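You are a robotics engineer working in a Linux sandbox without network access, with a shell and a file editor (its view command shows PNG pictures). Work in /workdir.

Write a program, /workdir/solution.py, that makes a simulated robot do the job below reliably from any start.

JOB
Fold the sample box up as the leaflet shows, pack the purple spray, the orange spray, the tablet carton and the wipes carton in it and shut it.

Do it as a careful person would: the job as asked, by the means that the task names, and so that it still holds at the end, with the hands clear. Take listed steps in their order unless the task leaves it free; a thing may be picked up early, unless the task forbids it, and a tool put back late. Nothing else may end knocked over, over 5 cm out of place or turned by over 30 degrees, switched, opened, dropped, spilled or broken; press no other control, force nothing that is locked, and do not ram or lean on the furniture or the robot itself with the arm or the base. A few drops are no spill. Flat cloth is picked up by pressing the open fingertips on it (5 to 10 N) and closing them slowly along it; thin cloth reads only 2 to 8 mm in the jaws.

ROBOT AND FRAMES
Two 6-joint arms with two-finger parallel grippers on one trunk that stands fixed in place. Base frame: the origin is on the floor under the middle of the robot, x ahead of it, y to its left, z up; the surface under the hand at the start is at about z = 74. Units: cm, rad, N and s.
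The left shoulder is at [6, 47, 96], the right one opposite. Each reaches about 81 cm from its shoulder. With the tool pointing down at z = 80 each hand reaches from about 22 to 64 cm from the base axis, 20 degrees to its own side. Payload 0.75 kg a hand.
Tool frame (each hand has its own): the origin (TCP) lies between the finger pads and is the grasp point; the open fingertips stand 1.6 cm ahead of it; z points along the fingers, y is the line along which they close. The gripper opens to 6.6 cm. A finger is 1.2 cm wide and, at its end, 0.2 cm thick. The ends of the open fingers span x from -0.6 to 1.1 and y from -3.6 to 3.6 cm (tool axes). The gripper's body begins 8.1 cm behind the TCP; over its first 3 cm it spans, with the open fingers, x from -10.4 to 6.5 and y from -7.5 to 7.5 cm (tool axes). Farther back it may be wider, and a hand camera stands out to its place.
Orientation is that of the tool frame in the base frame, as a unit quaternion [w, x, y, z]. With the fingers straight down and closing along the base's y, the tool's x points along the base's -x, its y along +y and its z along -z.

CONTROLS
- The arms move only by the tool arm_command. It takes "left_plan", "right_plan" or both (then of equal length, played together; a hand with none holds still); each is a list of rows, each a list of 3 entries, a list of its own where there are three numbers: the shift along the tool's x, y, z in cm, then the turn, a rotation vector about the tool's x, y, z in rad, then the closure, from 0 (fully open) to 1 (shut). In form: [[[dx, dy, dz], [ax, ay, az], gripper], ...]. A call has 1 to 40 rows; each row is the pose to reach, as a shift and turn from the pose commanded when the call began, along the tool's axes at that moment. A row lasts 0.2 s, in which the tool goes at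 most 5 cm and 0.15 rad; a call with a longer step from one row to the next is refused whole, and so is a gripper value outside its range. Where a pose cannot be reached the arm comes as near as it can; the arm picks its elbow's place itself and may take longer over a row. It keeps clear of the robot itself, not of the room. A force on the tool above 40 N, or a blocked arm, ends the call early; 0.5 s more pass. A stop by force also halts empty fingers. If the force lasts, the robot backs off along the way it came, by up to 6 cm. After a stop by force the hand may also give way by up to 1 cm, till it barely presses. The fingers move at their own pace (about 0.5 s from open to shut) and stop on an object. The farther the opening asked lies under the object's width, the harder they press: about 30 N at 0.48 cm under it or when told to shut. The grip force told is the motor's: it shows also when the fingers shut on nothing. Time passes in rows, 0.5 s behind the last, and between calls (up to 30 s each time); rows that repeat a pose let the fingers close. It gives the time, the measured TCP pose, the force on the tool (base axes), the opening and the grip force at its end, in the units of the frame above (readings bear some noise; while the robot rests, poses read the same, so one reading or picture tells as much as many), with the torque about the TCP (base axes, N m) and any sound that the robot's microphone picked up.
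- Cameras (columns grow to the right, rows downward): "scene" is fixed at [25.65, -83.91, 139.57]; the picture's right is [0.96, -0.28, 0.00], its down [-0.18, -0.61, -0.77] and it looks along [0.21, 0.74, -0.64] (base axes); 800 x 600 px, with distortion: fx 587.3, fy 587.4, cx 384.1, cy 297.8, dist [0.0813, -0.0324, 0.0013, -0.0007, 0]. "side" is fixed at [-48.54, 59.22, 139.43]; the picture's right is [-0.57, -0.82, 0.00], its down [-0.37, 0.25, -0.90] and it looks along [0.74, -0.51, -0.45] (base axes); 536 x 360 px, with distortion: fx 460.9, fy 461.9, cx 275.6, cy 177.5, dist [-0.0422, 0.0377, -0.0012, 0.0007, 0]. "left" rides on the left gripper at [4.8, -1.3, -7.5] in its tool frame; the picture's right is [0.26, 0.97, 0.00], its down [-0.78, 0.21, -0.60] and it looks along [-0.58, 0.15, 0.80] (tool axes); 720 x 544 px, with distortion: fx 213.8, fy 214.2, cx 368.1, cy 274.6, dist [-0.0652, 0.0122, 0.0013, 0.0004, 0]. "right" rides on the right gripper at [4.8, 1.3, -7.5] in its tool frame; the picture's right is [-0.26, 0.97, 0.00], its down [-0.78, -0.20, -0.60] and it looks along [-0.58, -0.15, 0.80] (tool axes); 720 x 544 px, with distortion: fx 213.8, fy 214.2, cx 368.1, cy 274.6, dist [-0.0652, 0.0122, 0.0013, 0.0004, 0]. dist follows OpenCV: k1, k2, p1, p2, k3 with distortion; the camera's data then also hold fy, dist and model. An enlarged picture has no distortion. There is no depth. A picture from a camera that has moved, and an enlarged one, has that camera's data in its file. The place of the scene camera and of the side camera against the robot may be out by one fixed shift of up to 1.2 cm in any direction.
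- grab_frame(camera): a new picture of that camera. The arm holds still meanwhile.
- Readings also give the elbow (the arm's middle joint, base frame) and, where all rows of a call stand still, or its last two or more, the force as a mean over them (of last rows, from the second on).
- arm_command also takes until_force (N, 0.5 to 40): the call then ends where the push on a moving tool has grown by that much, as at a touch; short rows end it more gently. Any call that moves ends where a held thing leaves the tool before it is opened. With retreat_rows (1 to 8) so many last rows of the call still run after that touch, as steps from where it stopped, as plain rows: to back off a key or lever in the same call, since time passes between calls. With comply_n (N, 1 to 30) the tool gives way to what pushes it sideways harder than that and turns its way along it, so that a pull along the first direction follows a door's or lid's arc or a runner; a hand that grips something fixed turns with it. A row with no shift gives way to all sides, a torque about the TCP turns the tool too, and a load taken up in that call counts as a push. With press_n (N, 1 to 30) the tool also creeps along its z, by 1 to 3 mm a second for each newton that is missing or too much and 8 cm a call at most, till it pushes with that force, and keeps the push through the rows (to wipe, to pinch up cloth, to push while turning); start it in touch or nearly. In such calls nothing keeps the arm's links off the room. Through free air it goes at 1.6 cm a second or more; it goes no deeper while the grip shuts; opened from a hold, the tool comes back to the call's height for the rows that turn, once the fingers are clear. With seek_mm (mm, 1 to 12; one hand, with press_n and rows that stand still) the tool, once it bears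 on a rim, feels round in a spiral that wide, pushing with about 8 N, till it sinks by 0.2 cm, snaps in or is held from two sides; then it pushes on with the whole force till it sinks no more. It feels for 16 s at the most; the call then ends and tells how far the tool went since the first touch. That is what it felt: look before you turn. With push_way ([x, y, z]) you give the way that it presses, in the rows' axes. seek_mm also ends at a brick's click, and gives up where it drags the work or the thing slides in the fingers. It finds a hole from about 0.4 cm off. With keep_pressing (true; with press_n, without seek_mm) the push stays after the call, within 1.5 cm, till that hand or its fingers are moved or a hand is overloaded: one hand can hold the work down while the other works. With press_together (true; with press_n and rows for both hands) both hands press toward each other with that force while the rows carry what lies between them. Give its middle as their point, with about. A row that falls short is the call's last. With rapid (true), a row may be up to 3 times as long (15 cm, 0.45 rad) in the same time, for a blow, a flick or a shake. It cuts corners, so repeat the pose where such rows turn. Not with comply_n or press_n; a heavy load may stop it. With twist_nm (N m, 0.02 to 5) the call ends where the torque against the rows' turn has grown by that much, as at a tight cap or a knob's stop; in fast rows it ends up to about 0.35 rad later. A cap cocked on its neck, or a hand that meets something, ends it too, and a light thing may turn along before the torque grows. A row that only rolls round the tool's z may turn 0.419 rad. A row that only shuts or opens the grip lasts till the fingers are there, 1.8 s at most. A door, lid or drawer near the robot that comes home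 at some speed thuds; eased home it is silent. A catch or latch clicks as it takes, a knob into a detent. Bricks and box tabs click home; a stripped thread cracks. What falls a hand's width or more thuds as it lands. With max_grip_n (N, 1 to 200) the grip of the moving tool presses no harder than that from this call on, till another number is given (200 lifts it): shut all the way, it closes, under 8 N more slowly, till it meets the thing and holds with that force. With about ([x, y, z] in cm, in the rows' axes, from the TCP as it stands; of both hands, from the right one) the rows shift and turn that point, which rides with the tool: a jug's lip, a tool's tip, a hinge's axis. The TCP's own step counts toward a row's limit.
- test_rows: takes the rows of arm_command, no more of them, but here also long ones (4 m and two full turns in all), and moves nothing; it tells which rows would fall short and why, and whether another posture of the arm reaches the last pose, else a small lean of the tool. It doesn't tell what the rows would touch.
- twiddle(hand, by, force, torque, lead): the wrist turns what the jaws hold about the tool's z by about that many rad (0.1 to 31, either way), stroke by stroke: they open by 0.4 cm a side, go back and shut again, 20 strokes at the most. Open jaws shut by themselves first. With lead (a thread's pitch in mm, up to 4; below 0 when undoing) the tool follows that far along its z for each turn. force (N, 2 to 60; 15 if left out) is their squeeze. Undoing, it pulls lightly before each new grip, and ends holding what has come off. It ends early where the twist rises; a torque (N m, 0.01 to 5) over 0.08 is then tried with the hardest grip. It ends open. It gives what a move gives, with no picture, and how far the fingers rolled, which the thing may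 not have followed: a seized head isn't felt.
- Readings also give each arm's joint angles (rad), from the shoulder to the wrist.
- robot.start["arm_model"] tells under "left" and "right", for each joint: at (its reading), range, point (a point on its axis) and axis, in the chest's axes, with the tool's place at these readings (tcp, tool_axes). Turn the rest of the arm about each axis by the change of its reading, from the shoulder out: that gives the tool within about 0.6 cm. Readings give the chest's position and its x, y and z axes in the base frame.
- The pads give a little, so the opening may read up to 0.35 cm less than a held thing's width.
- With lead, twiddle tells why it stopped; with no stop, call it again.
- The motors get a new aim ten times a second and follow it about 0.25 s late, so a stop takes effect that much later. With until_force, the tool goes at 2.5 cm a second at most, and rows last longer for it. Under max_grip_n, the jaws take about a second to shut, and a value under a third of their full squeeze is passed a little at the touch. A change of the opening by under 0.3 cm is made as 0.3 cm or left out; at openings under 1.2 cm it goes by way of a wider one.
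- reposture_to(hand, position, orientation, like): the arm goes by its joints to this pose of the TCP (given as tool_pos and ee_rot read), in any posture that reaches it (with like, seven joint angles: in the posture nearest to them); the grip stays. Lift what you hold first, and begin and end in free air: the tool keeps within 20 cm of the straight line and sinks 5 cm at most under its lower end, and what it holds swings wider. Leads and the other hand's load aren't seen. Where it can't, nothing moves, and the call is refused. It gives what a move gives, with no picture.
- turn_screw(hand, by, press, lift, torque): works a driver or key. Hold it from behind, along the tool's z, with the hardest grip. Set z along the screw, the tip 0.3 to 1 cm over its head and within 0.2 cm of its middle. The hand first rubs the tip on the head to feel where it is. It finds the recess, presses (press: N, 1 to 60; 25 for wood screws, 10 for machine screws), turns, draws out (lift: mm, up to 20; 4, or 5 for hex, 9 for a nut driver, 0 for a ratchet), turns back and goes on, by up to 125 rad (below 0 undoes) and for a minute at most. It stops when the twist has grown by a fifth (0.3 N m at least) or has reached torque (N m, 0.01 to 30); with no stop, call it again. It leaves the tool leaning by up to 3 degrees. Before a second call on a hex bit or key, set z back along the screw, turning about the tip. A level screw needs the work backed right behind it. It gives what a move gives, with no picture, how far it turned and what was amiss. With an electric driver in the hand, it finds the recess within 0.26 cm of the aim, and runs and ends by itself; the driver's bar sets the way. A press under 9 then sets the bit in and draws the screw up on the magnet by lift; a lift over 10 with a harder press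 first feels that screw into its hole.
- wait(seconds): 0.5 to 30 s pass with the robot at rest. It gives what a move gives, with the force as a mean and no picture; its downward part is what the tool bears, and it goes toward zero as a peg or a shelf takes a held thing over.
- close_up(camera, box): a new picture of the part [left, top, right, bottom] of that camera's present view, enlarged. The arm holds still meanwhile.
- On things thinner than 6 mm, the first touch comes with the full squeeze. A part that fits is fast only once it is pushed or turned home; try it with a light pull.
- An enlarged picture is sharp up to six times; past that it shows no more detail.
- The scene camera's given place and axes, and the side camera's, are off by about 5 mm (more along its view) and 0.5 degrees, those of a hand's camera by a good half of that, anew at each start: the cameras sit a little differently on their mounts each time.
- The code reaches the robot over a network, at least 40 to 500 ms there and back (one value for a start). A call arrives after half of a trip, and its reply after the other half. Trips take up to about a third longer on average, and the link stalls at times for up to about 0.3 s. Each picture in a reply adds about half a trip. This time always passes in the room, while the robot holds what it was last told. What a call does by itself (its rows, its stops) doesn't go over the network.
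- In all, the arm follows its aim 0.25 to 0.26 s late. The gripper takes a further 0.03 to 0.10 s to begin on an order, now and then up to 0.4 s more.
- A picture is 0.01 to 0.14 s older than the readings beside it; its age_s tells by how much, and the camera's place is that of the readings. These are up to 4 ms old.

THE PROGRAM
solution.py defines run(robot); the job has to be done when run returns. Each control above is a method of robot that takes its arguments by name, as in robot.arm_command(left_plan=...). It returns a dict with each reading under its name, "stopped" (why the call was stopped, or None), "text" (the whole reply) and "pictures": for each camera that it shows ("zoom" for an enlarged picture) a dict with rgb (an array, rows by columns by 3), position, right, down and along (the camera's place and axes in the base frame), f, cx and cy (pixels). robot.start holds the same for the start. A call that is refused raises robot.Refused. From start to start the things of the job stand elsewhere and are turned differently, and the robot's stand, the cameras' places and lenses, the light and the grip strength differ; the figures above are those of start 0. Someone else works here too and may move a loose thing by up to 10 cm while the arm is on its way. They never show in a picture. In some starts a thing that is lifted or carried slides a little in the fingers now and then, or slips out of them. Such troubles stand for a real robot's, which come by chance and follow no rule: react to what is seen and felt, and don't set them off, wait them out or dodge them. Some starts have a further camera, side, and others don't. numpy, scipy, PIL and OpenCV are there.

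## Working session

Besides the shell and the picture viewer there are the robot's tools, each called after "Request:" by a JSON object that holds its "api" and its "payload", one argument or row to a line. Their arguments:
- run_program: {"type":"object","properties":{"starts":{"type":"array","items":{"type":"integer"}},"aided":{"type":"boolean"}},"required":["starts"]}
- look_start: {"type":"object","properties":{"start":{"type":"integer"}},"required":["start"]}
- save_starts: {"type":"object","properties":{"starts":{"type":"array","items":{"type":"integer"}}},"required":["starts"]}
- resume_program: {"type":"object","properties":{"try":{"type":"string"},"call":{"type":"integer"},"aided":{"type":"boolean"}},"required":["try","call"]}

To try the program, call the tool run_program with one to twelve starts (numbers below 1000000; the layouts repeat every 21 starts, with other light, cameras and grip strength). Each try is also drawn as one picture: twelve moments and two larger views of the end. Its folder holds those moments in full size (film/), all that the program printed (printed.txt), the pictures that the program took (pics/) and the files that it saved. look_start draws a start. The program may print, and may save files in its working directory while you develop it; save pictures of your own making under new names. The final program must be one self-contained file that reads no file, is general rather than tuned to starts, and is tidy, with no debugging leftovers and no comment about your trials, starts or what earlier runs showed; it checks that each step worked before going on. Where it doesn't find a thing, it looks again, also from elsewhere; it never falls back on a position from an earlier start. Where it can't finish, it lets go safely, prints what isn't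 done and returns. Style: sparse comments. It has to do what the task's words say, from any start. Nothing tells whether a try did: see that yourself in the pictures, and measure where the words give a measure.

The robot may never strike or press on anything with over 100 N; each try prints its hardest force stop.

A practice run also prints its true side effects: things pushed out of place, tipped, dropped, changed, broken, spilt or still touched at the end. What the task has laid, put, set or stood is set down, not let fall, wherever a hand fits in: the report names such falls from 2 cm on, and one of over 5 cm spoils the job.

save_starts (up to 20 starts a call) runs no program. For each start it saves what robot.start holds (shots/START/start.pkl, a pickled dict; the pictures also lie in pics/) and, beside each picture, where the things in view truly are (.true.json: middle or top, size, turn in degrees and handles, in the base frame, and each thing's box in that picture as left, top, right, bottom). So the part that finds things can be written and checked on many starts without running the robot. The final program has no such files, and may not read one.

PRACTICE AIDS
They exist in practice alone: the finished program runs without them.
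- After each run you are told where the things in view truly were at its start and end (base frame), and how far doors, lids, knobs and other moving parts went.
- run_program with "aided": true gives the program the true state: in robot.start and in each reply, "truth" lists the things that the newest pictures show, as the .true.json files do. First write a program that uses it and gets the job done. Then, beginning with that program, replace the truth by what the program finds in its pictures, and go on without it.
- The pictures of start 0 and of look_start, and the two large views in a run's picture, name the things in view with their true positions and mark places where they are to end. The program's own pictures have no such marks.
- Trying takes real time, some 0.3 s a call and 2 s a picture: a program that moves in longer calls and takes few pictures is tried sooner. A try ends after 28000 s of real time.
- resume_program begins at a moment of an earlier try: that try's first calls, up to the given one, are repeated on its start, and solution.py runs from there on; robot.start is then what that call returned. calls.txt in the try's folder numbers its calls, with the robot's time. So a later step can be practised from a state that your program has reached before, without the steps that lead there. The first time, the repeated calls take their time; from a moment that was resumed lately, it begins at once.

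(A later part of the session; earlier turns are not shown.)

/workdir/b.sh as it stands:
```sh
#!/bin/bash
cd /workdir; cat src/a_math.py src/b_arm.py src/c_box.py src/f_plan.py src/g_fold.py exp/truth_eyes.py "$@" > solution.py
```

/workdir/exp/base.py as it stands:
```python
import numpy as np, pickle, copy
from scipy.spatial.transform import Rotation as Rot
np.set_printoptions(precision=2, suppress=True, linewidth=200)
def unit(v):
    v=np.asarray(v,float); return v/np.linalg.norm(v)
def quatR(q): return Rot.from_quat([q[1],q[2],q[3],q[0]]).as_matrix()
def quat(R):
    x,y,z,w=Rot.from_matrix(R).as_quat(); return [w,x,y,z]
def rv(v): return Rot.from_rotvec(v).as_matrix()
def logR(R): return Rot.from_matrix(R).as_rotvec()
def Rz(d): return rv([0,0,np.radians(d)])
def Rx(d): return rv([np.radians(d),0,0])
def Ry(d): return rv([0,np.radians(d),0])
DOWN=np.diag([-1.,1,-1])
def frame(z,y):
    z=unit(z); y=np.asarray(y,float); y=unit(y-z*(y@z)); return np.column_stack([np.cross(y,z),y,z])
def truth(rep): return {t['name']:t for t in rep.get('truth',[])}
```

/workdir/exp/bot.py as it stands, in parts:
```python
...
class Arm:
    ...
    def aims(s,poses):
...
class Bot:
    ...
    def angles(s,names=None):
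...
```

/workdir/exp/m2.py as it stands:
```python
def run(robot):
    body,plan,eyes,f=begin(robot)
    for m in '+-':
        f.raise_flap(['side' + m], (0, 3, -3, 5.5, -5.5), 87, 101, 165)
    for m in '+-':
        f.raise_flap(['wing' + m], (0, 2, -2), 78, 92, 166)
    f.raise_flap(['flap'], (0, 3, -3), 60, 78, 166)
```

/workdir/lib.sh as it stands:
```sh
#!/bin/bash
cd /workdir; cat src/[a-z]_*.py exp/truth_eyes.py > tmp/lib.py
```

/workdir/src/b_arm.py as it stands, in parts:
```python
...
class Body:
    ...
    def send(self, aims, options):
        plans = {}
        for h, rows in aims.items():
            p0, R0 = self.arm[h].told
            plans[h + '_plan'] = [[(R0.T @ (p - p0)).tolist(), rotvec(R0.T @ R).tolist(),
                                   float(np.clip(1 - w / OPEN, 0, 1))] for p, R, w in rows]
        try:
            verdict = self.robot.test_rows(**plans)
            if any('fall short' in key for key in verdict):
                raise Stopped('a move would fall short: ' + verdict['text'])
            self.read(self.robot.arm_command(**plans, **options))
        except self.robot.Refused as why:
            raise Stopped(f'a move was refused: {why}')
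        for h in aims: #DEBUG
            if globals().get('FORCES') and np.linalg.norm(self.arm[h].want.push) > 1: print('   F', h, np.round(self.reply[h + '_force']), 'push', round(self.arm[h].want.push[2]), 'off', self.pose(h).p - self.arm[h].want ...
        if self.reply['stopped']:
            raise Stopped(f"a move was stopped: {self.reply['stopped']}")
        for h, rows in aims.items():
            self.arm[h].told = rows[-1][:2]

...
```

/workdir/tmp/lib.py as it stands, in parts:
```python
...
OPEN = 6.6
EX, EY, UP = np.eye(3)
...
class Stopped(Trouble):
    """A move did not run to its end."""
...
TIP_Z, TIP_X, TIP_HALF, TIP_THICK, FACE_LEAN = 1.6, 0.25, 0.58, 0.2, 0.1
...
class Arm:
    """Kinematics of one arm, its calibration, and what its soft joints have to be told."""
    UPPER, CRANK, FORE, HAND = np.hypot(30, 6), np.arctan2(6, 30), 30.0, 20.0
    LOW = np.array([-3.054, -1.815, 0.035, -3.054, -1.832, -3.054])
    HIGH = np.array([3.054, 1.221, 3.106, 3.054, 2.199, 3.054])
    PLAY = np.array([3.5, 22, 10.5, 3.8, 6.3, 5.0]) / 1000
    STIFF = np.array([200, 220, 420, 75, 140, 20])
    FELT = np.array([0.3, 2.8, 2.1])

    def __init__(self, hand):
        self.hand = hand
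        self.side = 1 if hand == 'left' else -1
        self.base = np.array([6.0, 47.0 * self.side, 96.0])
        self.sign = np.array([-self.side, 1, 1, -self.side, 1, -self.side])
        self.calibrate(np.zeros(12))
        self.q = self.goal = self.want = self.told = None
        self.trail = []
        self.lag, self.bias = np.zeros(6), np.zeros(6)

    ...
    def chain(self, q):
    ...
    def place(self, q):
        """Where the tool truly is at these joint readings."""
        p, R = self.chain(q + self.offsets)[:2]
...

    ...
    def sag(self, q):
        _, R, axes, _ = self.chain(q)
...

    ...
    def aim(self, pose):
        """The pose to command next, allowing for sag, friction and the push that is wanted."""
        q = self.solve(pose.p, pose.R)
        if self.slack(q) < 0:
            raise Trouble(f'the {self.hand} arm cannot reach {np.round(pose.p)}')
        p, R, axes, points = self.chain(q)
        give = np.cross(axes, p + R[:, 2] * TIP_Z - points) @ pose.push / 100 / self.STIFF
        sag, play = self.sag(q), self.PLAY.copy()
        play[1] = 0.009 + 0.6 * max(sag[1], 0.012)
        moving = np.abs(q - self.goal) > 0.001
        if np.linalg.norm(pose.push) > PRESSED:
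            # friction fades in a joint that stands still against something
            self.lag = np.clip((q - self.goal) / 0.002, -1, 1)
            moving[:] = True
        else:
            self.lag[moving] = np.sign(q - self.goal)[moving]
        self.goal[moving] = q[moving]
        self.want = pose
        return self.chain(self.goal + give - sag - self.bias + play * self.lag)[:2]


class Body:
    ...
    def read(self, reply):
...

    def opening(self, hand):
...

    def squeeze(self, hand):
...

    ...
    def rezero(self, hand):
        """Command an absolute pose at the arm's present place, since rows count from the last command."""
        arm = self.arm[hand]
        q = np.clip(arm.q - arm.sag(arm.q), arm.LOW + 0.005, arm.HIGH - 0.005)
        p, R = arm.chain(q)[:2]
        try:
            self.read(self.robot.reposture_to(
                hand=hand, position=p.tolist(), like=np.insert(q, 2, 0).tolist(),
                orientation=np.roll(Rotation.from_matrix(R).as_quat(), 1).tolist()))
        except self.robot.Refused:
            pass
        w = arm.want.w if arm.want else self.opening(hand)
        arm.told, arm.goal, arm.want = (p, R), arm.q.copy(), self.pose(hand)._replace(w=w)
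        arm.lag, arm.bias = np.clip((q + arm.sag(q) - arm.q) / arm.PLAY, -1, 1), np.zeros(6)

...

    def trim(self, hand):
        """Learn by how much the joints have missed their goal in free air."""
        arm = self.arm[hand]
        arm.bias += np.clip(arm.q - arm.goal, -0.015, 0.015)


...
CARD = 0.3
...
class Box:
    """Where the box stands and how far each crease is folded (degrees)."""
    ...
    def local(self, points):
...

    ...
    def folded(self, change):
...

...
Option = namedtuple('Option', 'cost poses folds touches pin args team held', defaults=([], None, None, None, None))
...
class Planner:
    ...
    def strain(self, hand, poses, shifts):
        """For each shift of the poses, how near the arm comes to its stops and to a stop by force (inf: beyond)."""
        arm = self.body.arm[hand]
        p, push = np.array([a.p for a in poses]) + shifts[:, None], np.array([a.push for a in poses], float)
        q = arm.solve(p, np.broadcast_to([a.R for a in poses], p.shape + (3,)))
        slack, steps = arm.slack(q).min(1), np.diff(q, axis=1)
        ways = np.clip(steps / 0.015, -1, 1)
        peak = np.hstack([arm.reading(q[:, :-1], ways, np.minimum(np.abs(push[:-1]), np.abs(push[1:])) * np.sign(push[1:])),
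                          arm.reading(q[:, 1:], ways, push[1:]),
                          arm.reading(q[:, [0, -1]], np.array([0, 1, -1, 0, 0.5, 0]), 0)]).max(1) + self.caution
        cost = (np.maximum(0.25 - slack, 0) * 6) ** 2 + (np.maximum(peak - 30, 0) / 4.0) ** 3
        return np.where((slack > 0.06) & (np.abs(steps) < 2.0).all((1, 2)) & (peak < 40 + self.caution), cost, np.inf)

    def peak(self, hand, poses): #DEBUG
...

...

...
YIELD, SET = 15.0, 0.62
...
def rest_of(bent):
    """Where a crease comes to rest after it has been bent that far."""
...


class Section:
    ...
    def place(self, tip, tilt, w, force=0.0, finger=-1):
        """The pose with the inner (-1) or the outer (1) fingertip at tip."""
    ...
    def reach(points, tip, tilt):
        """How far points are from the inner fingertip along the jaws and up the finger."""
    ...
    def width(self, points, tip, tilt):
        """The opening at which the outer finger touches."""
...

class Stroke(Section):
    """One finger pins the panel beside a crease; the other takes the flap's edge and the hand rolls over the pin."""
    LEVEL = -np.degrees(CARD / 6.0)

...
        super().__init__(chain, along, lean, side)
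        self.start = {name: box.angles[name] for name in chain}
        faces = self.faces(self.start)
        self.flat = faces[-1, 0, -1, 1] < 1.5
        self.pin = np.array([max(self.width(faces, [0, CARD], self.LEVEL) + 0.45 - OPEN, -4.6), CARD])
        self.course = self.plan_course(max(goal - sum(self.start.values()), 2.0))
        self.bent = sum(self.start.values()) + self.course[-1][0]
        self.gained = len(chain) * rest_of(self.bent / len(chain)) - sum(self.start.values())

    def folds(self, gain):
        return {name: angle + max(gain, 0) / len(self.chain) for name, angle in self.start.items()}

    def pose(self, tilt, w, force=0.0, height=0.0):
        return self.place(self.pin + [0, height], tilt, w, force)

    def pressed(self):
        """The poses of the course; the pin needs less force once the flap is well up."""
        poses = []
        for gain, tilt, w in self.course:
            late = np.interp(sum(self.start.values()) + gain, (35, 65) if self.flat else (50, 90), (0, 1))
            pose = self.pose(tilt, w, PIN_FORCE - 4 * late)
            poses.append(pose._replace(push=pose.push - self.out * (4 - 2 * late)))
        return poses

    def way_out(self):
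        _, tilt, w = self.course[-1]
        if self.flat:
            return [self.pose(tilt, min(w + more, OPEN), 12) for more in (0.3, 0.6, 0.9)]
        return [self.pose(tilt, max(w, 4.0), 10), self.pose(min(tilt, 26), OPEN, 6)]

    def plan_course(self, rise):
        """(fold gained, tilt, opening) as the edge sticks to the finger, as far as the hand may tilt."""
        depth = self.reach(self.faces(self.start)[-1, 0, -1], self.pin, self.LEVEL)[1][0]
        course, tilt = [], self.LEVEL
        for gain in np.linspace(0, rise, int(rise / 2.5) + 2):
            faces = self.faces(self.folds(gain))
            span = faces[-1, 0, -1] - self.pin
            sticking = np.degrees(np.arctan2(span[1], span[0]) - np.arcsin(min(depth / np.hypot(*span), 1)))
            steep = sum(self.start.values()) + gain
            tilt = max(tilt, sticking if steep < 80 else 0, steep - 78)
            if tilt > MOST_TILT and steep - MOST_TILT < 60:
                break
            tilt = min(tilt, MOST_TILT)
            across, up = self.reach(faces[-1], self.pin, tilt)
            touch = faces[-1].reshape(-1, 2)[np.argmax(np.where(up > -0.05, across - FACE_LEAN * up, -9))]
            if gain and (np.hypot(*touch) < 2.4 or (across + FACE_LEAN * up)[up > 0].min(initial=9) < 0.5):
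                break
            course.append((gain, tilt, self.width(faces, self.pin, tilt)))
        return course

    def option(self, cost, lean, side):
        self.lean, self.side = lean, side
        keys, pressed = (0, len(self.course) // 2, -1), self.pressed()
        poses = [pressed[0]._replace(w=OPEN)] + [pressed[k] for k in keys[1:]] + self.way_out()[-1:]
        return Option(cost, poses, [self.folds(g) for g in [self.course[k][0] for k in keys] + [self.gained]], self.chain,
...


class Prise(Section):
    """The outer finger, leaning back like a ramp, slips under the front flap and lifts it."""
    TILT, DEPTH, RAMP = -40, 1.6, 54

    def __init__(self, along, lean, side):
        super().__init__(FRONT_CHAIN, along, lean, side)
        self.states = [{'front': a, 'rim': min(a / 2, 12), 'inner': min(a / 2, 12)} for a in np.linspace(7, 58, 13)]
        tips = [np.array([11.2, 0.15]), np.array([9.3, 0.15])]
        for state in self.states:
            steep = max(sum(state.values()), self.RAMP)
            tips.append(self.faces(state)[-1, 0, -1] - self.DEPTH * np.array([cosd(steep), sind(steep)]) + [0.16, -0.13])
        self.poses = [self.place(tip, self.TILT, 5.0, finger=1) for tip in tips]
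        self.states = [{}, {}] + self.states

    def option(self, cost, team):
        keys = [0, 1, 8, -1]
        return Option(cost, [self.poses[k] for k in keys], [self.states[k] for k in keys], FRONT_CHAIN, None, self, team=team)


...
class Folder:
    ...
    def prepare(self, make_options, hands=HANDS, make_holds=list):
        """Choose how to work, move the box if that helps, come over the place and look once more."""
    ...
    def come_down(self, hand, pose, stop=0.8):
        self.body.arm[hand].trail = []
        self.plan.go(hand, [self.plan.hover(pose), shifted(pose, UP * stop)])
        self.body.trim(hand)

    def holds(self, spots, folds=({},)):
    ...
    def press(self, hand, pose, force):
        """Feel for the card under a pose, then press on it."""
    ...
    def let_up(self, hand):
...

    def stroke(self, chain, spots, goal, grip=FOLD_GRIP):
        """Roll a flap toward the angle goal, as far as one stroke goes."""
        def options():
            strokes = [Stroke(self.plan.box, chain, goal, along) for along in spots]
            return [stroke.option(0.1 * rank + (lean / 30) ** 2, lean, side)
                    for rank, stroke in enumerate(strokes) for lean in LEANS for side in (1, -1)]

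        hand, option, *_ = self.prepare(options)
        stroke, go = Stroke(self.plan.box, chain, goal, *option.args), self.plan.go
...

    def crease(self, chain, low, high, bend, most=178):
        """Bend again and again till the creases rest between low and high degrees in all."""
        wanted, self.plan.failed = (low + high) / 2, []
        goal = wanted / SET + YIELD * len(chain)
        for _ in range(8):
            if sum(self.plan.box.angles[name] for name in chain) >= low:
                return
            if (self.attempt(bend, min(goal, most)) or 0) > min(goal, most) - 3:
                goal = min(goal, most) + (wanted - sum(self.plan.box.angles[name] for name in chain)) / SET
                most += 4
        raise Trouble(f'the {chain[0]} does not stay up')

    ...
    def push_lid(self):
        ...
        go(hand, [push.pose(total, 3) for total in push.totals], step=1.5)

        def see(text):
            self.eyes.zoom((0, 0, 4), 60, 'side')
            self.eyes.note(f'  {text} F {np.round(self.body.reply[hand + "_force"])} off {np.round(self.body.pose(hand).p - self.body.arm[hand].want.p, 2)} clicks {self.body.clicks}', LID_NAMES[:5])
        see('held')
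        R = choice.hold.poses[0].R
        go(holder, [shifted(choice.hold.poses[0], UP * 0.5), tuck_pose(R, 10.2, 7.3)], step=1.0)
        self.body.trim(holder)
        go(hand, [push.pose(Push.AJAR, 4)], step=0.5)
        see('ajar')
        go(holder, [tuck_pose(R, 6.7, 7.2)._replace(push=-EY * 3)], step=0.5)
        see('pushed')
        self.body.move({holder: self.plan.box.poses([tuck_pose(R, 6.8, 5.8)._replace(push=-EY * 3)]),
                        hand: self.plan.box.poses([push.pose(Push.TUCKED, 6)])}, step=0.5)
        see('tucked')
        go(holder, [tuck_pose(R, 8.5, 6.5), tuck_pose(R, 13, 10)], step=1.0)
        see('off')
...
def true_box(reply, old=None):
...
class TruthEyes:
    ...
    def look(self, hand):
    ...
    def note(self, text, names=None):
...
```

```bash
cd /workdir
python3 - <<'EOF'
s=open('src/b_arm.py').read()
s=s.replace("STIFF = np.array([200, 220, 420, 75, 140, 20])","STIFF = np.array([200, 200, 420, 100, 150, 20])")
s=s.replace("self.lag, self.bias = np.zeros(6), np.zeros(6)","self.lag = np.zeros(6)").replace(" - self.bias","")
s=s.replace("arm.lag, arm.bias = np.clip((q + arm.sag(q) - arm.q) / arm.PLAY, -1, 1), np.zeros(6)","arm.lag = np.clip((q + arm.sag(q) - arm.q) / arm.PLAY, -1, 1)")
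a=s.index("\n    def trim("); s=s[:a]+"\n"
open('src/b_arm.py','w').write(s)
s=open('src/g_fold.py').read()
s=s.replace("        self.body.trim(hand)\n","").replace("        self.body.trim(holder)\n","")
a=s.index("class Stroke("); b=s.index("class Prise(")
s=s[:a]+'''class Stroke(Section):
    """One finger pins the panel beside a crease; the other takes the flap's edge and the hand rolls over the pin."""
    LEVEL = -3.6

    def __init__(self, box, chain, goal, along, lean=0, side=1):
        super().__init__(chain, along, lean, side)
        self.name, self.start = chain[0], box.angles[chain[0]]
        faces = self.faces(box.angles)
        self.flat = self.start < 7
        self.pin = np.array([max(self.width(faces, [0, CARD], self.LEVEL) + 0.45 - OPEN, -4.6), CARD])
        self.course = self.plan_course(max(goal, self.start + 2.0))
        self.bent = self.course[-1][0]

    def plan_course(self, goal):
        """(fold, tilt, opening) such that the edge never has to slide up the finger."""
        depth = self.reach(self.faces({self.name: self.start})[0, 0, -1], self.pin, self.LEVEL)[1][0]
        course, tilt = [], self.LEVEL
        for angle in np.linspace(self.start, goal, int((goal - self.start) / 4) + 2):
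            faces = self.faces({self.name: angle})[0]
            span = faces[0, -1] - self.pin
            sticking = np.degrees(np.arctan2(span[1], span[0]) - np.arcsin(min(depth / np.hypot(*span), 1)))
            if sticking > (29 if self.flat else MOST_TILT + 3 * (angle > 110)):
                break
            tilt = min(max(tilt, sticking, angle - 85), MOST_TILT)
            across, up = self.reach(faces, self.pin, tilt)
            if course and (across + FACE_LEAN * up)[up > 0].min(initial=9) < 0.5:
                break
            course.append((angle, tilt, self.width(faces, self.pin, tilt)))
        return course

    def pose(self, tilt, w, force=0.0, inward=0.0):
        return self.place(self.pin, tilt, w)._replace(push=-UP * force - self.out * inward)

    def pressed(self, angle, tilt, w):
        """The push is least while the hand rolls far over, where the arm's friction adds most to it."""
        force = np.interp(angle, (45, 90, 128, 140), (PIN_FORCE, 17, 17, 24))
        return self.pose(tilt, w, force, np.interp(angle, (45, 90, 128, 140), (4, 2, 2, 5)))

    def way_out(self, w):
        tilt = self.course[-1][1]
        if self.bent < 100:
            return [self.pose(tilt, min(w + more, OPEN), 12) for more in (0.3, 0.6, 0.9)]
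        return [self.pose(tilt, max(w, 4.0), 10), self.pose(min(tilt, 26), OPEN, 6)]

    def option(self, cost, lean, side):
        self.lean, self.side = lean, side
        rolling = [key for key in self.course if key[0] < 133] or self.course
        keys = [(self.start, self.LEVEL, OPEN), rolling[len(rolling) // 2], rolling[-1]]
        return Option(cost, [self.pressed(*key) for key in keys] + self.way_out(self.course[-1][2])[-1:],
                      [{self.name: a} for a in [key[0] for key in keys] + [max(rest_of(self.bent), self.start)]],
                      self.chain, self.foot + self.out * self.pin[0], (self.along, lean, side))


'''+s[b:]
a=s.index("    def stroke("); b=s.index("    def crease(")
s=s[:a]+'''    def stroke(self, chain, spots, goal):
        """Roll a flap toward the angle goal, as far as one stroke goes."""
        def options():
            strokes = [Stroke(self.plan.box, chain, goal, along) for along in spots]
            return [stroke.option(0.1 * rank + (lean / 30) ** 2, lean, side)
                    for rank, stroke in enumerate(strokes) for lean in LEANS for side in (1, -1)]

        hand, option, *_ = self.prepare(options)
        stroke, go = Stroke(self.plan.box, chain, goal, *option.args), self.plan.go
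        self.press(hand, stroke.pose(stroke.LEVEL, OPEN), PIN_FORCE)
        log = f' peak {self.plan.peak(hand, self.plan.box.poses([stroke.pressed(*k) for k in stroke.course])):.0f} P {self.body.reply[hand + "_force"][2]:.0f}'
        if stroke.flat:
            tight = stroke.course[-1][2] - 1.0
            biting = [stroke.pressed(0, stroke.LEVEL + more, tight) for more in (0, 0, 0, 0.5, 1.0, 1.6, 2.4)]
            go(hand, biting + [stroke.pressed(angle, tilt, tight) for angle, tilt, _ in stroke.course[2:]], max_grip_n=8.5)
        else:
            early = [stroke.pressed(angle, tilt, w - 0.4) for angle, tilt, w in stroke.course if angle - tilt < 66]
            late = [stroke.pressed(angle, tilt, w - 0.25) for angle, tilt, w in stroke.course[len(early):]]
            for poses, grip in ((early[:1] * 2 + early, 9), (late, 28)):
                if poses:
                    go(hand, poses, max_grip_n=grip)
                    log += f' {self.eyes.angle(chain):.0f}/{self.body.opening(hand)}'
        log += f' {self.eyes.angle(chain):.0f}/{self.body.opening(hand)}({stroke.course[-1][2]:.2f})/{self.body.squeeze(hand):.0f}N'
        self.body.arm[hand].want = self.body.arm[hand].want._replace(w=self.body.opening(hand))
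        go(hand, stroke.way_out(self.body.opening(hand)), max_grip_n=200)
        self.let_up(hand)
        self.plan.box = self.plan.box.folded({chain[0]: max(rest_of(stroke.bent), stroke.start)})
        self.eyes.look(hand)
        self.eyes.note(f'{hand} lean {stroke.lean} plan {stroke.bent:.0f}{log}', chain)
        return stroke.bent

'''+s[b:]
s=s.replace("PIN_FORCE, HOLD_FORCE, FOLD_GRIP, MOST_TILT = 23.0, 18.0, 14.5, 46.0","PIN_FORCE, HOLD_FORCE, MOST_TILT = 22.0, 18.0, 46.0")
s=s.replace("""        for _ in range(8):
            if sum(self.plan.box.angles[name] for name in chain) >= low:
                return
""","""        for tries in range(15, -1, -1):
            if sum(self.plan.box.angles[name] for name in chain) >= low:
                return
            if not tries:
                break
""")
open('src/g_fold.py','w').write(s)
s=open('src/f_plan.py').read()
s=s.replace("(np.maximum(peak - 30, 0) / 4.0) ** 3","(np.maximum(peak - 27, 0) / 4.0) ** 3").replace("(peak < 40 + self.caution)","(peak < 38 + self.caution)")
open('src/f_plan.py','w').write(s)
EOF
./lib.sh; cat > tmp/t4.py <<'EOF'
exec(open('/workdir/tmp/lib.py').read())
for n in ('side+','wing+'):
  for a in (0,8,16,26,32,37,46,58,70,84):
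    s=Stroke(Box(0,0,0).folded({n:a}),[n],165,0); print(n,a,'pin %.1f'%s.pin[0],'rest %.0f'%rest_of(s.bent),' '.join(f'{x:.0f}/{t:.0f}/{w:.1f}' for x,t,w in s.course[::6]+s.course[-1:]))
EOF
python3 tmp/t4.py; ./b.sh exp/m2.py; python3 mock.py 9 2>&1 | grep -E "lean|mock|Error" | sed 's/ P .*|/ /'
```

```text
side+ 0 pin -1.6 rest 15 0/-4/6.1 24/14/6.0 39/26/5.8
side+ 8 pin -1.7 rest 35 8/-4/6.1 32/14/5.9 55/31/5.5 71/44/5.2
side+ 16 pin -1.9 rest 42 16/-4/6.1 40/13/5.8 63/30/5.3 83/44/4.8
side+ 26 pin -2.3 rest 54 26/-4/6.1 50/12/5.7 74/27/4.9 97/41/4.0 101/44/3.8
side+ 32 pin -2.6 rest 74 32/-4/6.1 55/10/5.6 79/23/4.7 102/36/3.6 126/46/2.2 134/46/1.7
side+ 37 pin -2.9 rest 86 37/-4/6.1 60/9/5.4 84/21/4.5 107/30/3.2 130/45/2.1 153/46/1.2 153/46/1.2
side+ 46 pin -3.5 rest 88 46/-4/6.1 70/7/5.2 94/15/3.8 117/32/3.0 141/46/2.0 157/46/1.3
side+ 58 pin -4.3 rest 93 58/-4/6.1 82/3/4.8 106/21/4.1 129/44/3.2 153/46/1.9 165/46/1.1
side+ 70 pin -4.6 rest 93 70/-4/5.4 94/9/4.5 118/32/4.0 141/46/2.7 165/46/1.2 165/46/1.2
side+ 84 pin -4.6 rest 93 84/-1/4.6 107/22/4.3 130/45/3.4 153/46/2.0 165/46/1.2
wing+ 0 pin -2.5 rest 22 0/-4/6.2 24/11/6.0 47/26/5.6 51/28/5.6
wing+ 8 pin -2.5 rest 44 8/-4/6.1 32/11/5.9 55/25/5.4 79/39/4.7 86/44/4.4
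wing+ 16 pin -2.7 rest 54 16/-4/6.1 40/10/5.8 63/23/5.2 87/36/4.4 102/45/3.7
wing+ 26 pin -3.0 rest 88 26/-4/6.1 50/9/5.6 74/21/4.9 97/31/3.8 121/39/2.5 145/46/1.6 157/46/1.1
wing+ 32 pin -3.3 rest 88 32/-4/6.1 55/8/5.5 79/18/4.7 102/26/3.5 126/41/2.5 149/46/1.5 157/46/1.2
wing+ 37 pin -3.5 rest 91 37/-4/6.1 60/7/5.5 84/15/4.5 107/22/3.3 130/45/2.5 153/46/1.5 161/46/1.1
wing+ 46 pin -4.0 rest 93 46/-4/6.1 70/5/5.2 94/11/4.0 117/32/3.4 141/46/2.3 165/46/1.0 165/46/1.0
wing+ 58 pin -4.6 rest 93 58/-4/6.0 82/2/4.9 106/21/4.4 129/44/3.4 153/46/2.0 165/46/1.2
wing+ 70 pin -4.6 rest 93 70/-4/5.3 94/9/4.5 118/32/4.0 141/46/2.7 165/46/1.2 165/46/1.2
wing+ 84 pin -4.6 rest 93 84/-1/4.6 107/22/4.3 130/45/3.4 153/46/2.0 165/46/1.2
right lean 0 plan 39 peak 28  (33.8,-10.9,-4) side+=15
right lean 0 plan 82 peak 28  (33.8,-10.9,-4) side+=42
right lean 0 plan 153 peak 30  (33.8,-10.9,-4) side+=86
right lean 0 plan 165 peak 31  (33.8,-10.9,-4) side+=93
right lean 0 plan 39 peak 35  (39.8,-10.9,-4) side-=15
right lean 0 plan 82 peak 34  (39.8,-10.9,-4) side-=42
right lean -12 plan 153 peak 40  (39.8,-10.9,-4) side-=86
right lean -12 plan 165 peak 40  (39.8,-10.9,-4) side-=93
right lean -12 plan 51 peak 27  (39.8,-10.9,-4) wing+=22
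right lean -12 plan 128 peak 27  (39.8,-10.9,-4) wing+=70
right lean -12 plan 152 peak 34  (39.8,-10.9,-4) wing+=85
right lean 24 plan 51 peak 35  (39.8,-10.9,-4) wing-=22
right lean 12 plan 128 peak 35  (39.8,-10.9,-4) wing-=70
right lean 12 plan 152 peak 39  (39.8,-10.9,-4) wing-=85
right lean -12 plan 51 peak 34  (39.8,-10.9,-4) flap=23
right lean 0 plan 126 peak 34  (39.8,-10.9,-4) flap=69
mock ok 438.40000000000015 153
```

```bash
cd /workdir && python3 - <<'EOF'
s=open('src/g_fold.py').read()
s=s.replace('''        force = np.interp(angle, (45, 90, 128, 140), (PIN_FORCE, 17, 17, 24))
        return self.pose(tilt, w, force, np.interp(angle, (45, 90, 128, 140), (4, 2, 2, 5)))''','''        return self.pose(tilt, w, np.interp(angle, (45, 90), (PIN_FORCE, 17)), np.interp(angle, (45, 90), (4, 1.5)))''')
s=s.replace('''        rolling = [key for key in self.course if key[0] < 133] or self.course
        keys = [(self.start, self.LEVEL, OPEN), rolling[len(rolling) // 2], rolling[-1]]''','''        keys = [(self.start, self.LEVEL, OPEN), self.course[len(self.course) // 2], self.course[-1]]''')
s=s.replace('''        self.body.arm[hand].want = self.body.arm[hand].want._replace(w=self.body.opening(hand))
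        go(hand, stroke.way_out(''','''        log += f' slid {self.plan.box.local(true_box(self.body.reply, self.plan.box).origin) @ stroke.out:.1f}'
        self.body.arm[hand].want = self.body.arm[hand].want._replace(w=self.body.opening(hand))
        go(hand, stroke.way_out(''')
open('src/g_fold.py','w').write(s)
EOF
./b.sh exp/m2.py; python3 mock.py 9 2>&1 | grep -E "lean|mock|Error" | sed 's/ P .*|/ /'
```

```text
right lean 0 plan 39 peak 28  (33.8,-10.9,-4) side+=15
right lean 0 plan 82 peak 28  (33.8,-10.9,-4) side+=42
right lean 0 plan 153 peak 30  (33.8,-10.9,-4) side+=86
right lean 0 plan 165 peak 24  (33.8,-10.9,-4) side+=93
right lean 0 plan 39 peak 35  (39.8,-10.9,-4) side-=15
right lean 0 plan 82 peak 34  (39.8,-10.9,-4) side-=42
right lean -12 plan 153 peak 34  (39.8,-10.9,-4) side-=86
right lean -12 plan 165 peak 33  (39.8,-10.9,-4) side-=93
right lean -12 plan 51 peak 27  (39.8,-10.9,-4) wing+=22
right lean -12 plan 128 peak 27  (39.8,-10.9,-4) wing+=70
right lean -12 plan 152 peak 26  (39.8,-10.9,-4) wing+=85
right lean 24 plan 51 peak 35  (39.8,-10.9,-4) wing-=22
right lean 12 plan 128 peak 35  (39.8,-10.9,-4) wing-=70
right lean 0 plan 152 peak 32  (39.8,-10.9,-4) wing-=85
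right lean -12 plan 51 peak 34  (39.8,-10.9,-4) flap=23
right lean 0 plan 126 peak 34  (39.8,-10.9,-4) flap=69
mock ok 424.8000000000001 152
```

Request:
{"api": "run_program", "payload": {
  "starts": [9],
  "aided": true
}}

```text
start 9: the program crashed; ended at 537 s after 478 calls; force stops 15, the hardest at 40 N; side effects: none; picture: runs/073_start9/film.png
truly, at the start (base frame, cm): sample box middle [38.3, -8.9, 74.1], turned 176.0 degrees; purple spray middle [27.6, 26.2, 76.1], turned -92.0 degrees; sample box inside top [38.3, -9.1, 74.3], turned 176.0 degrees; orange spray middle [27.4, 19.8, 76.1], turned -92.0 degrees; tablet carton middle [50.3, 14.1, 75.1], turned 4.0 degrees; wipes carton middle [51.7, 25.2, 75.0], turned 37.0 degrees; bottle rest middle [27.4, 23.0, 74.6], turned -92.0 degrees; sample box right side middle [26.3, -8.1, 74.1], turned to 0.0 degrees (shut 90.0, open 0.0); sample box right front ear middle [27.0, 2.6, 74.1], turned to -0.0 degrees (shut 90.0, open 0.0); sample box inner wall middle [39.4, 7.0, 74.1], turned to 0.0 degrees (shut 90.0, open 0.0); sample box right back ear middle [25.6, -18.6, 74.1], turned to 0.0 degrees (shut 90.0, open 0.0); sample box front wall middle [39.0, 1.6, 74.1], turned to -0.0 degrees (shut 90.0, open 0.0); sample box wall top middle [39.2, 4.4, 74.1], turned to -0.0 degrees (shut 90.0, open 0.0); sample box back wall middle [37.6, -19.5, 74.1], turned to -0.0 degrees (shut 90.0, open 0.0); sample box left side middle [50.3, -9.7, 74.1], turned to 0.0 degrees (shut 90.0, open 0.0); sample box right lid wing middle [25.9, -29.1, 74.1], turned to 0.0 degrees (shut 90.0, open 0.0)
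truly, at the end (base frame, cm): sample box middle [40.2, -10.0, 74.2], turned 175.0 degrees; purple spray middle [27.6, 26.2, 76.1], turned -92.0 degrees; sample box inside top [40.2, -10.2, 74.3], turned 175.0 degrees; orange spray middle [27.4, 19.8, 76.1], turned -92.0 degrees; tablet carton middle [50.3, 14.1, 75.1], turned 4.0 degrees; wipes carton middle [51.7, 25.2, 75.0], turned 37.0 degrees; sample box right back ear middle [27.4, -19.6, 74.2], turned to 0.1 degrees (shut 90.0, open 0.0); sample box right side middle [28.2, -9.1, 74.2], turned to 0.0 degrees (shut 90.0, open 0.0); sample box back wall middle [39.4, -20.6, 74.2], turned to 0.0 degrees (shut 90.0, open 0.0); sample box right lid wing middle [27.6, -30.0, 74.2], turned to 0.1 degrees (shut 90.0, open 0.0); sample box right front ear middle [29.1, 1.6, 74.2], turned to 0.0 degrees (shut 90.0, open 0.0); sample box lid middle [38.6, -30.6, 74.1], turned to -0.0 degrees (shut 90.0, open 0.0); sample box front wall middle [41.1, 0.5, 74.2], turned to 0.0 degrees (shut 90.0, open 0.0); sample box left side middle [49.9, -10.8, 76.6], turned to 87.9 degrees (shut 90.0, open 0.0); sample box wall top middle [41.3, 3.3, 74.2], turned to -0.0 degrees (shut 90.0, open 0.0); sample box left back ear middle [50.8, -20.8, 76.5], turned to -38.2 degrees (shut 90.0, open 0.0)
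truly, parts that move: sample box right side turns from 90 (shut) to 0 (open) degrees: 0 at the start, -0.1 to 0 on the way, 0 at the end; sample box right front ear turns from 90 (shut) to 0 (open) degrees: -0 at the start, -0 to -0 on the way, 0 at the end; sample box inner wall turns from 90 (shut) to 0 (open) degrees: 0 at the start, 0 to 0 on the way, 0 at the end; sample box right back ear turns from 90 (shut) to 0 (open) degrees: 0 at the start, 0 to 0.1 on the way, 0.1 at the end; sample box front wall turns from 90 (shut) to 0 (open) degrees: -0 at the start, -0 to 0.1 on the way, 0 at the end; sample box wall top turns from 90 (shut) to 0 (open) degrees: -0 at the start, -0 to -0 on the way, -0 at the end; sample box back wall turns from 90 (shut) to 0 (open) degrees: -0 at the start, -0 to 2.1 on the way, 0 at the end; sample box left side turns from 90 (shut) to 0 (open) degrees: 0 at the start, 0 to 161.3 on the way, 87.9 at the end
the readings are from after the stop); the commanded pose is now the measured one
a move was stopped: stopped in row 3 (right hand): the force on the tool passed its limit at 40 N (the readings are from after the stop); the commanded pose is now the measured one
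a move was stopped: stopped in row 3 (right hand): the force on the tool passed its limit at 40 N (the readings are from after the stop); the commanded pose is now the measured one
a move was stopped: stopped in row 3 (right hand): the force on the tool passed its limit at 40 N (the readings are from after the stop); the commanded pose is now the measured one
a move was stopped: stopped in row 3 (right hand): the force on the tool passed its limit at 40 N (the readings are from after the stop); the commanded pose is now the measured one
a move was stopped: stopped in row 3 (right hand): the force on the tool passed its limit at 40 N (the readings are from after the stop); the commanded pose is now the measured one
a move was stopped: stopped in row 3 (right hand): the force on the tool passed its limit at 40 N (the readings are from after the stop); the commanded pose is now the measured one
a move was stopped: stopped in row 3 (right hand): the force on the tool passed its limit at 40 N (the readings are from after the stop); the commanded pose is now the measured one
a move was stopped: stopped in row 3 (right hand): the force on the tool passed its limit at 40 N (the readings are from after the stop); the commanded pose is now the measured one
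a move was stopped: stopped in row 3 (right hand): the force on the tool passed its limit at 40 N (the readings are from after the stop); the commanded pose is now the measured one
Traceback (most recent call last):
  File "solution.py", line 1217, in run
    f.raise_flap(['side' + m], (0, 3, -3, 5.5, -5.5), 87, 101, 165)
    ~~~~~~~~~~~~^^^^^^^^^^^^^^^^^^^^^^^^^^^^^^^^^^^^^^^^^^^^^^^^^^^
  File "solution.py", line 994, in raise_flap
    self.crease(chain, low, high, lambda goal: self.stroke(chain, spots, goal), most)
    ~~~~~~~~~~~^^^^^^^^^^^^^^^^^^^^^^^^^^^^^^^^^^^^^^^^^^^^^^^^^^^^^^^^^^^^^^^^^^^^^^
  File "solution.py", line 991, in crease
    raise Trouble(f'the {chain[0]} does not stay up')
<run_path>.Trouble: the side- does not stay up
```

```bash
cd /workdir && cut -c1-130 runs/073_start9/printed.txt | head -9; sed -n '118,150p' runs/073_start9/calls.txt | cut -c1-170
```

```text
right lean 0 plan 39 peak 30 P 21 34/5.48(5.81)/6N slid -0.8 | (34.3,-10.3,-3) side+=12
right lean 0 plan 79 peak 29 P 23 64/4.59 64/4.59(4.92)/4N slid -0.9 | (33.1,-10.3,-3) side+=32
right lean 0 plan 130 peak 31 P 19 60/4.0 77/3.33 77/3.33(1.90)/24N slid -2.4 | (30.5,-10.5,-1) side+=38
right lean 0 plan 153 peak 29 P 21 82/3.92 136/0.96 136/0.96(1.24)/6N slid -0.8 | (29.4,-10.5,-1) side+=74
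right lean 0 plan 165 peak 24 P 24 153/1.63 153/1.63(1.19)/24N slid -0.6 | (28.4,-10.4,-1) side+=83
right lean 0 plan 165 peak 25 P 21 161/1.29 161/1.29(1.18)/18N slid -0.3 | (27.9,-10.3,-1) side+=88
a move was stopped: stopped in row 3 (right hand): the force on the tool passed its limit at 40 N (the readings are from after the
a move was stopped: stopped in row 3 (right hand): the force on the tool passed its limit at 40 N (the readings are from after the
a move was stopped: stopped in row 3 (right hand): the force on the tool passed its limit at 40 N (the readings are from after the
118 127.5 s test_rows
119 132.9 s arm_command
120 133.0 s test_rows
121 135.0 s arm_command
122 135.2 s test_rows
123 136.9 s arm_command
124 137.0 s grab_frame
125 138.3 s reposture_to
126 138.4 s test_rows
127 143.2 s arm_command
128 143.3 s grab_frame
129 143.4 s test_rows
130 145.0 s arm_command
131 145.1 s test_rows
132 146.5 s arm_command
133 146.6 s test_rows
134 147.8 s arm_command
135 147.9 s test_rows
136 150.9 s arm_command
137 151.0 s test_rows
138 152.8 s arm_command
139 152.9 s grab_frame
140 154.2 s reposture_to
141 154.2 s test_rows
142 155.3 s arm_command
143 155.4 s grab_frame
144 155.5 s test_rows
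145 157.1 s arm_command
146 157.2 s test_rows
147 158.6 s arm_command
148 158.7 s test_rows
149 159.7 s arm_command
150 159.8 s test_rows
```

```bash
cd /workdir && python3 - <<'EOF'
s=open('src/g_fold.py').read()
s=s.replace('''            sticking = np.degrees(np.arctan2(span[1], span[0]) - np.arcsin(min(depth / np.hypot(*span), 1)))
            if sticking > (29 if self.flat else MOST_TILT + 3 * (angle > 110)):''','''            left = depth * np.interp(angle - self.start, (0, 50), (1, 0.85))
            sticking = np.degrees(np.arctan2(span[1], span[0]) - np.arcsin(min(left / np.hypot(*span), 1)))
            if sticking > (31 if self.flat else 40 + 9 * (angle > 105)):''')
s=s.replace('''    def pressed(self, angle, tilt, w):
        """The push is least while the hand rolls far over, where the arm's friction adds most to it."""
        return self.pose(tilt, w, np.interp(angle, (45, 90), (PIN_FORCE, 17)), np.interp(angle, (45, 90), (4, 1.5)))''','''    def pressed(self, angle, tilt, w, tighter=0.0):
        """The push is least while the hand rolls far over, where the arm's friction adds most to it."""
        pose = self.pose(tilt, w, np.interp(angle, (70, 110), (PIN_FORCE - 1, 17)), np.interp(angle, (20, 90), (3, 1.5)))
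        return pose._replace(w=w - tighter)''')
s=s.replace('''            tight = stroke.course[-1][2] - 1.0
            biting = [stroke.pressed(0, stroke.LEVEL + more, tight) for more in (0, 0, 0, 0.5, 1.0, 1.6, 2.4)]
            go(hand, biting + [stroke.pressed(angle, tilt, tight) for angle, tilt, _ in stroke.course[2:]], max_grip_n=8.5)''','''            biting = [(0, stroke.LEVEL + more, stroke.course[0][2]) for more in (0, 0, 0, 0.5, 1.0, 1.6, 2.4)]
            go(hand, [stroke.pressed(*key)._replace(w=4.6) for key in biting + stroke.course[2:]], max_grip_n=8.5)''')
s=s.replace('''            early = [stroke.pressed(angle, tilt, w - 0.4) for angle, tilt, w in stroke.course if angle - tilt < 66]
            late = [stroke.pressed(angle, tilt, w - 0.25) for angle, tilt, w in stroke.course[len(early):]]
            for poses, grip in ((early[:1] * 2 + early, 9), (late, 28)):''','''            early = [stroke.pressed(*key, 0.6) for key in stroke.course if key[0] - key[1] < 70]
            late = [stroke.pressed(*key, 0.2) for key in stroke.course[len(early):]]
            for poses, grip in ((early[:1] * 3 + early, 5.5), (late, 28)):''')
s=s.replace("range(15, -1, -1)","range(9, -1, -1)")
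open('src/g_fold.py','w').write(s)
s=open('src/b_arm.py').read()
s=s.replace("""raise Stopped(f"a move was stopped: {self.reply['stopped']}")""","""raise Stopped(f"{self.reply['stopped'].split(' (the readings')[0].split(';')[0]}, of {len(next(iter(aims.values())))} rows")""")
open('src/b_arm.py','w').write(s)
EOF
./lib.sh; python3 tmp/t4.py | head -9;./b.sh exp/m2.py; python3 mock.py 9 2>&1 | grep -E "mock|Error"
```

```text
side+ 0 pin -1.6 rest 17 0/-4/6.1 24/14/6.0 43/29/5.8
side+ 8 pin -1.7 rest 30 8/-4/6.1 32/14/5.9 55/32/5.6 63/39/5.4
side+ 16 pin -1.9 rest 35 16/-4/6.1 40/14/5.9 63/32/5.4 71/37/5.2
side+ 26 pin -2.3 rest 44 26/-4/6.1 50/13/5.7 74/30/5.1 86/38/4.7
side+ 32 pin -2.6 rest 52 32/-4/6.1 55/12/5.7 79/27/4.9 98/39/4.1
side+ 37 pin -2.9 rest 86 37/-4/6.1 60/11/5.6 84/25/4.7 107/37/3.6 130/45/2.1 153/46/1.2 153/46/1.2
side+ 46 pin -3.5 rest 88 46/-4/6.1 70/10/5.4 94/21/4.3 117/32/3.0 141/46/2.0 157/46/1.3
side+ 58 pin -4.3 rest 93 58/-4/6.1 82/6/5.0 106/21/4.1 129/44/3.2 153/46/1.9 165/46/1.1
side+ 70 pin -4.6 rest 93 70/-4/5.4 94/9/4.5 118/32/4.0 141/46/2.7 165/46/1.2 165/46/1.2
mock ok 427.6000000000001 158
```

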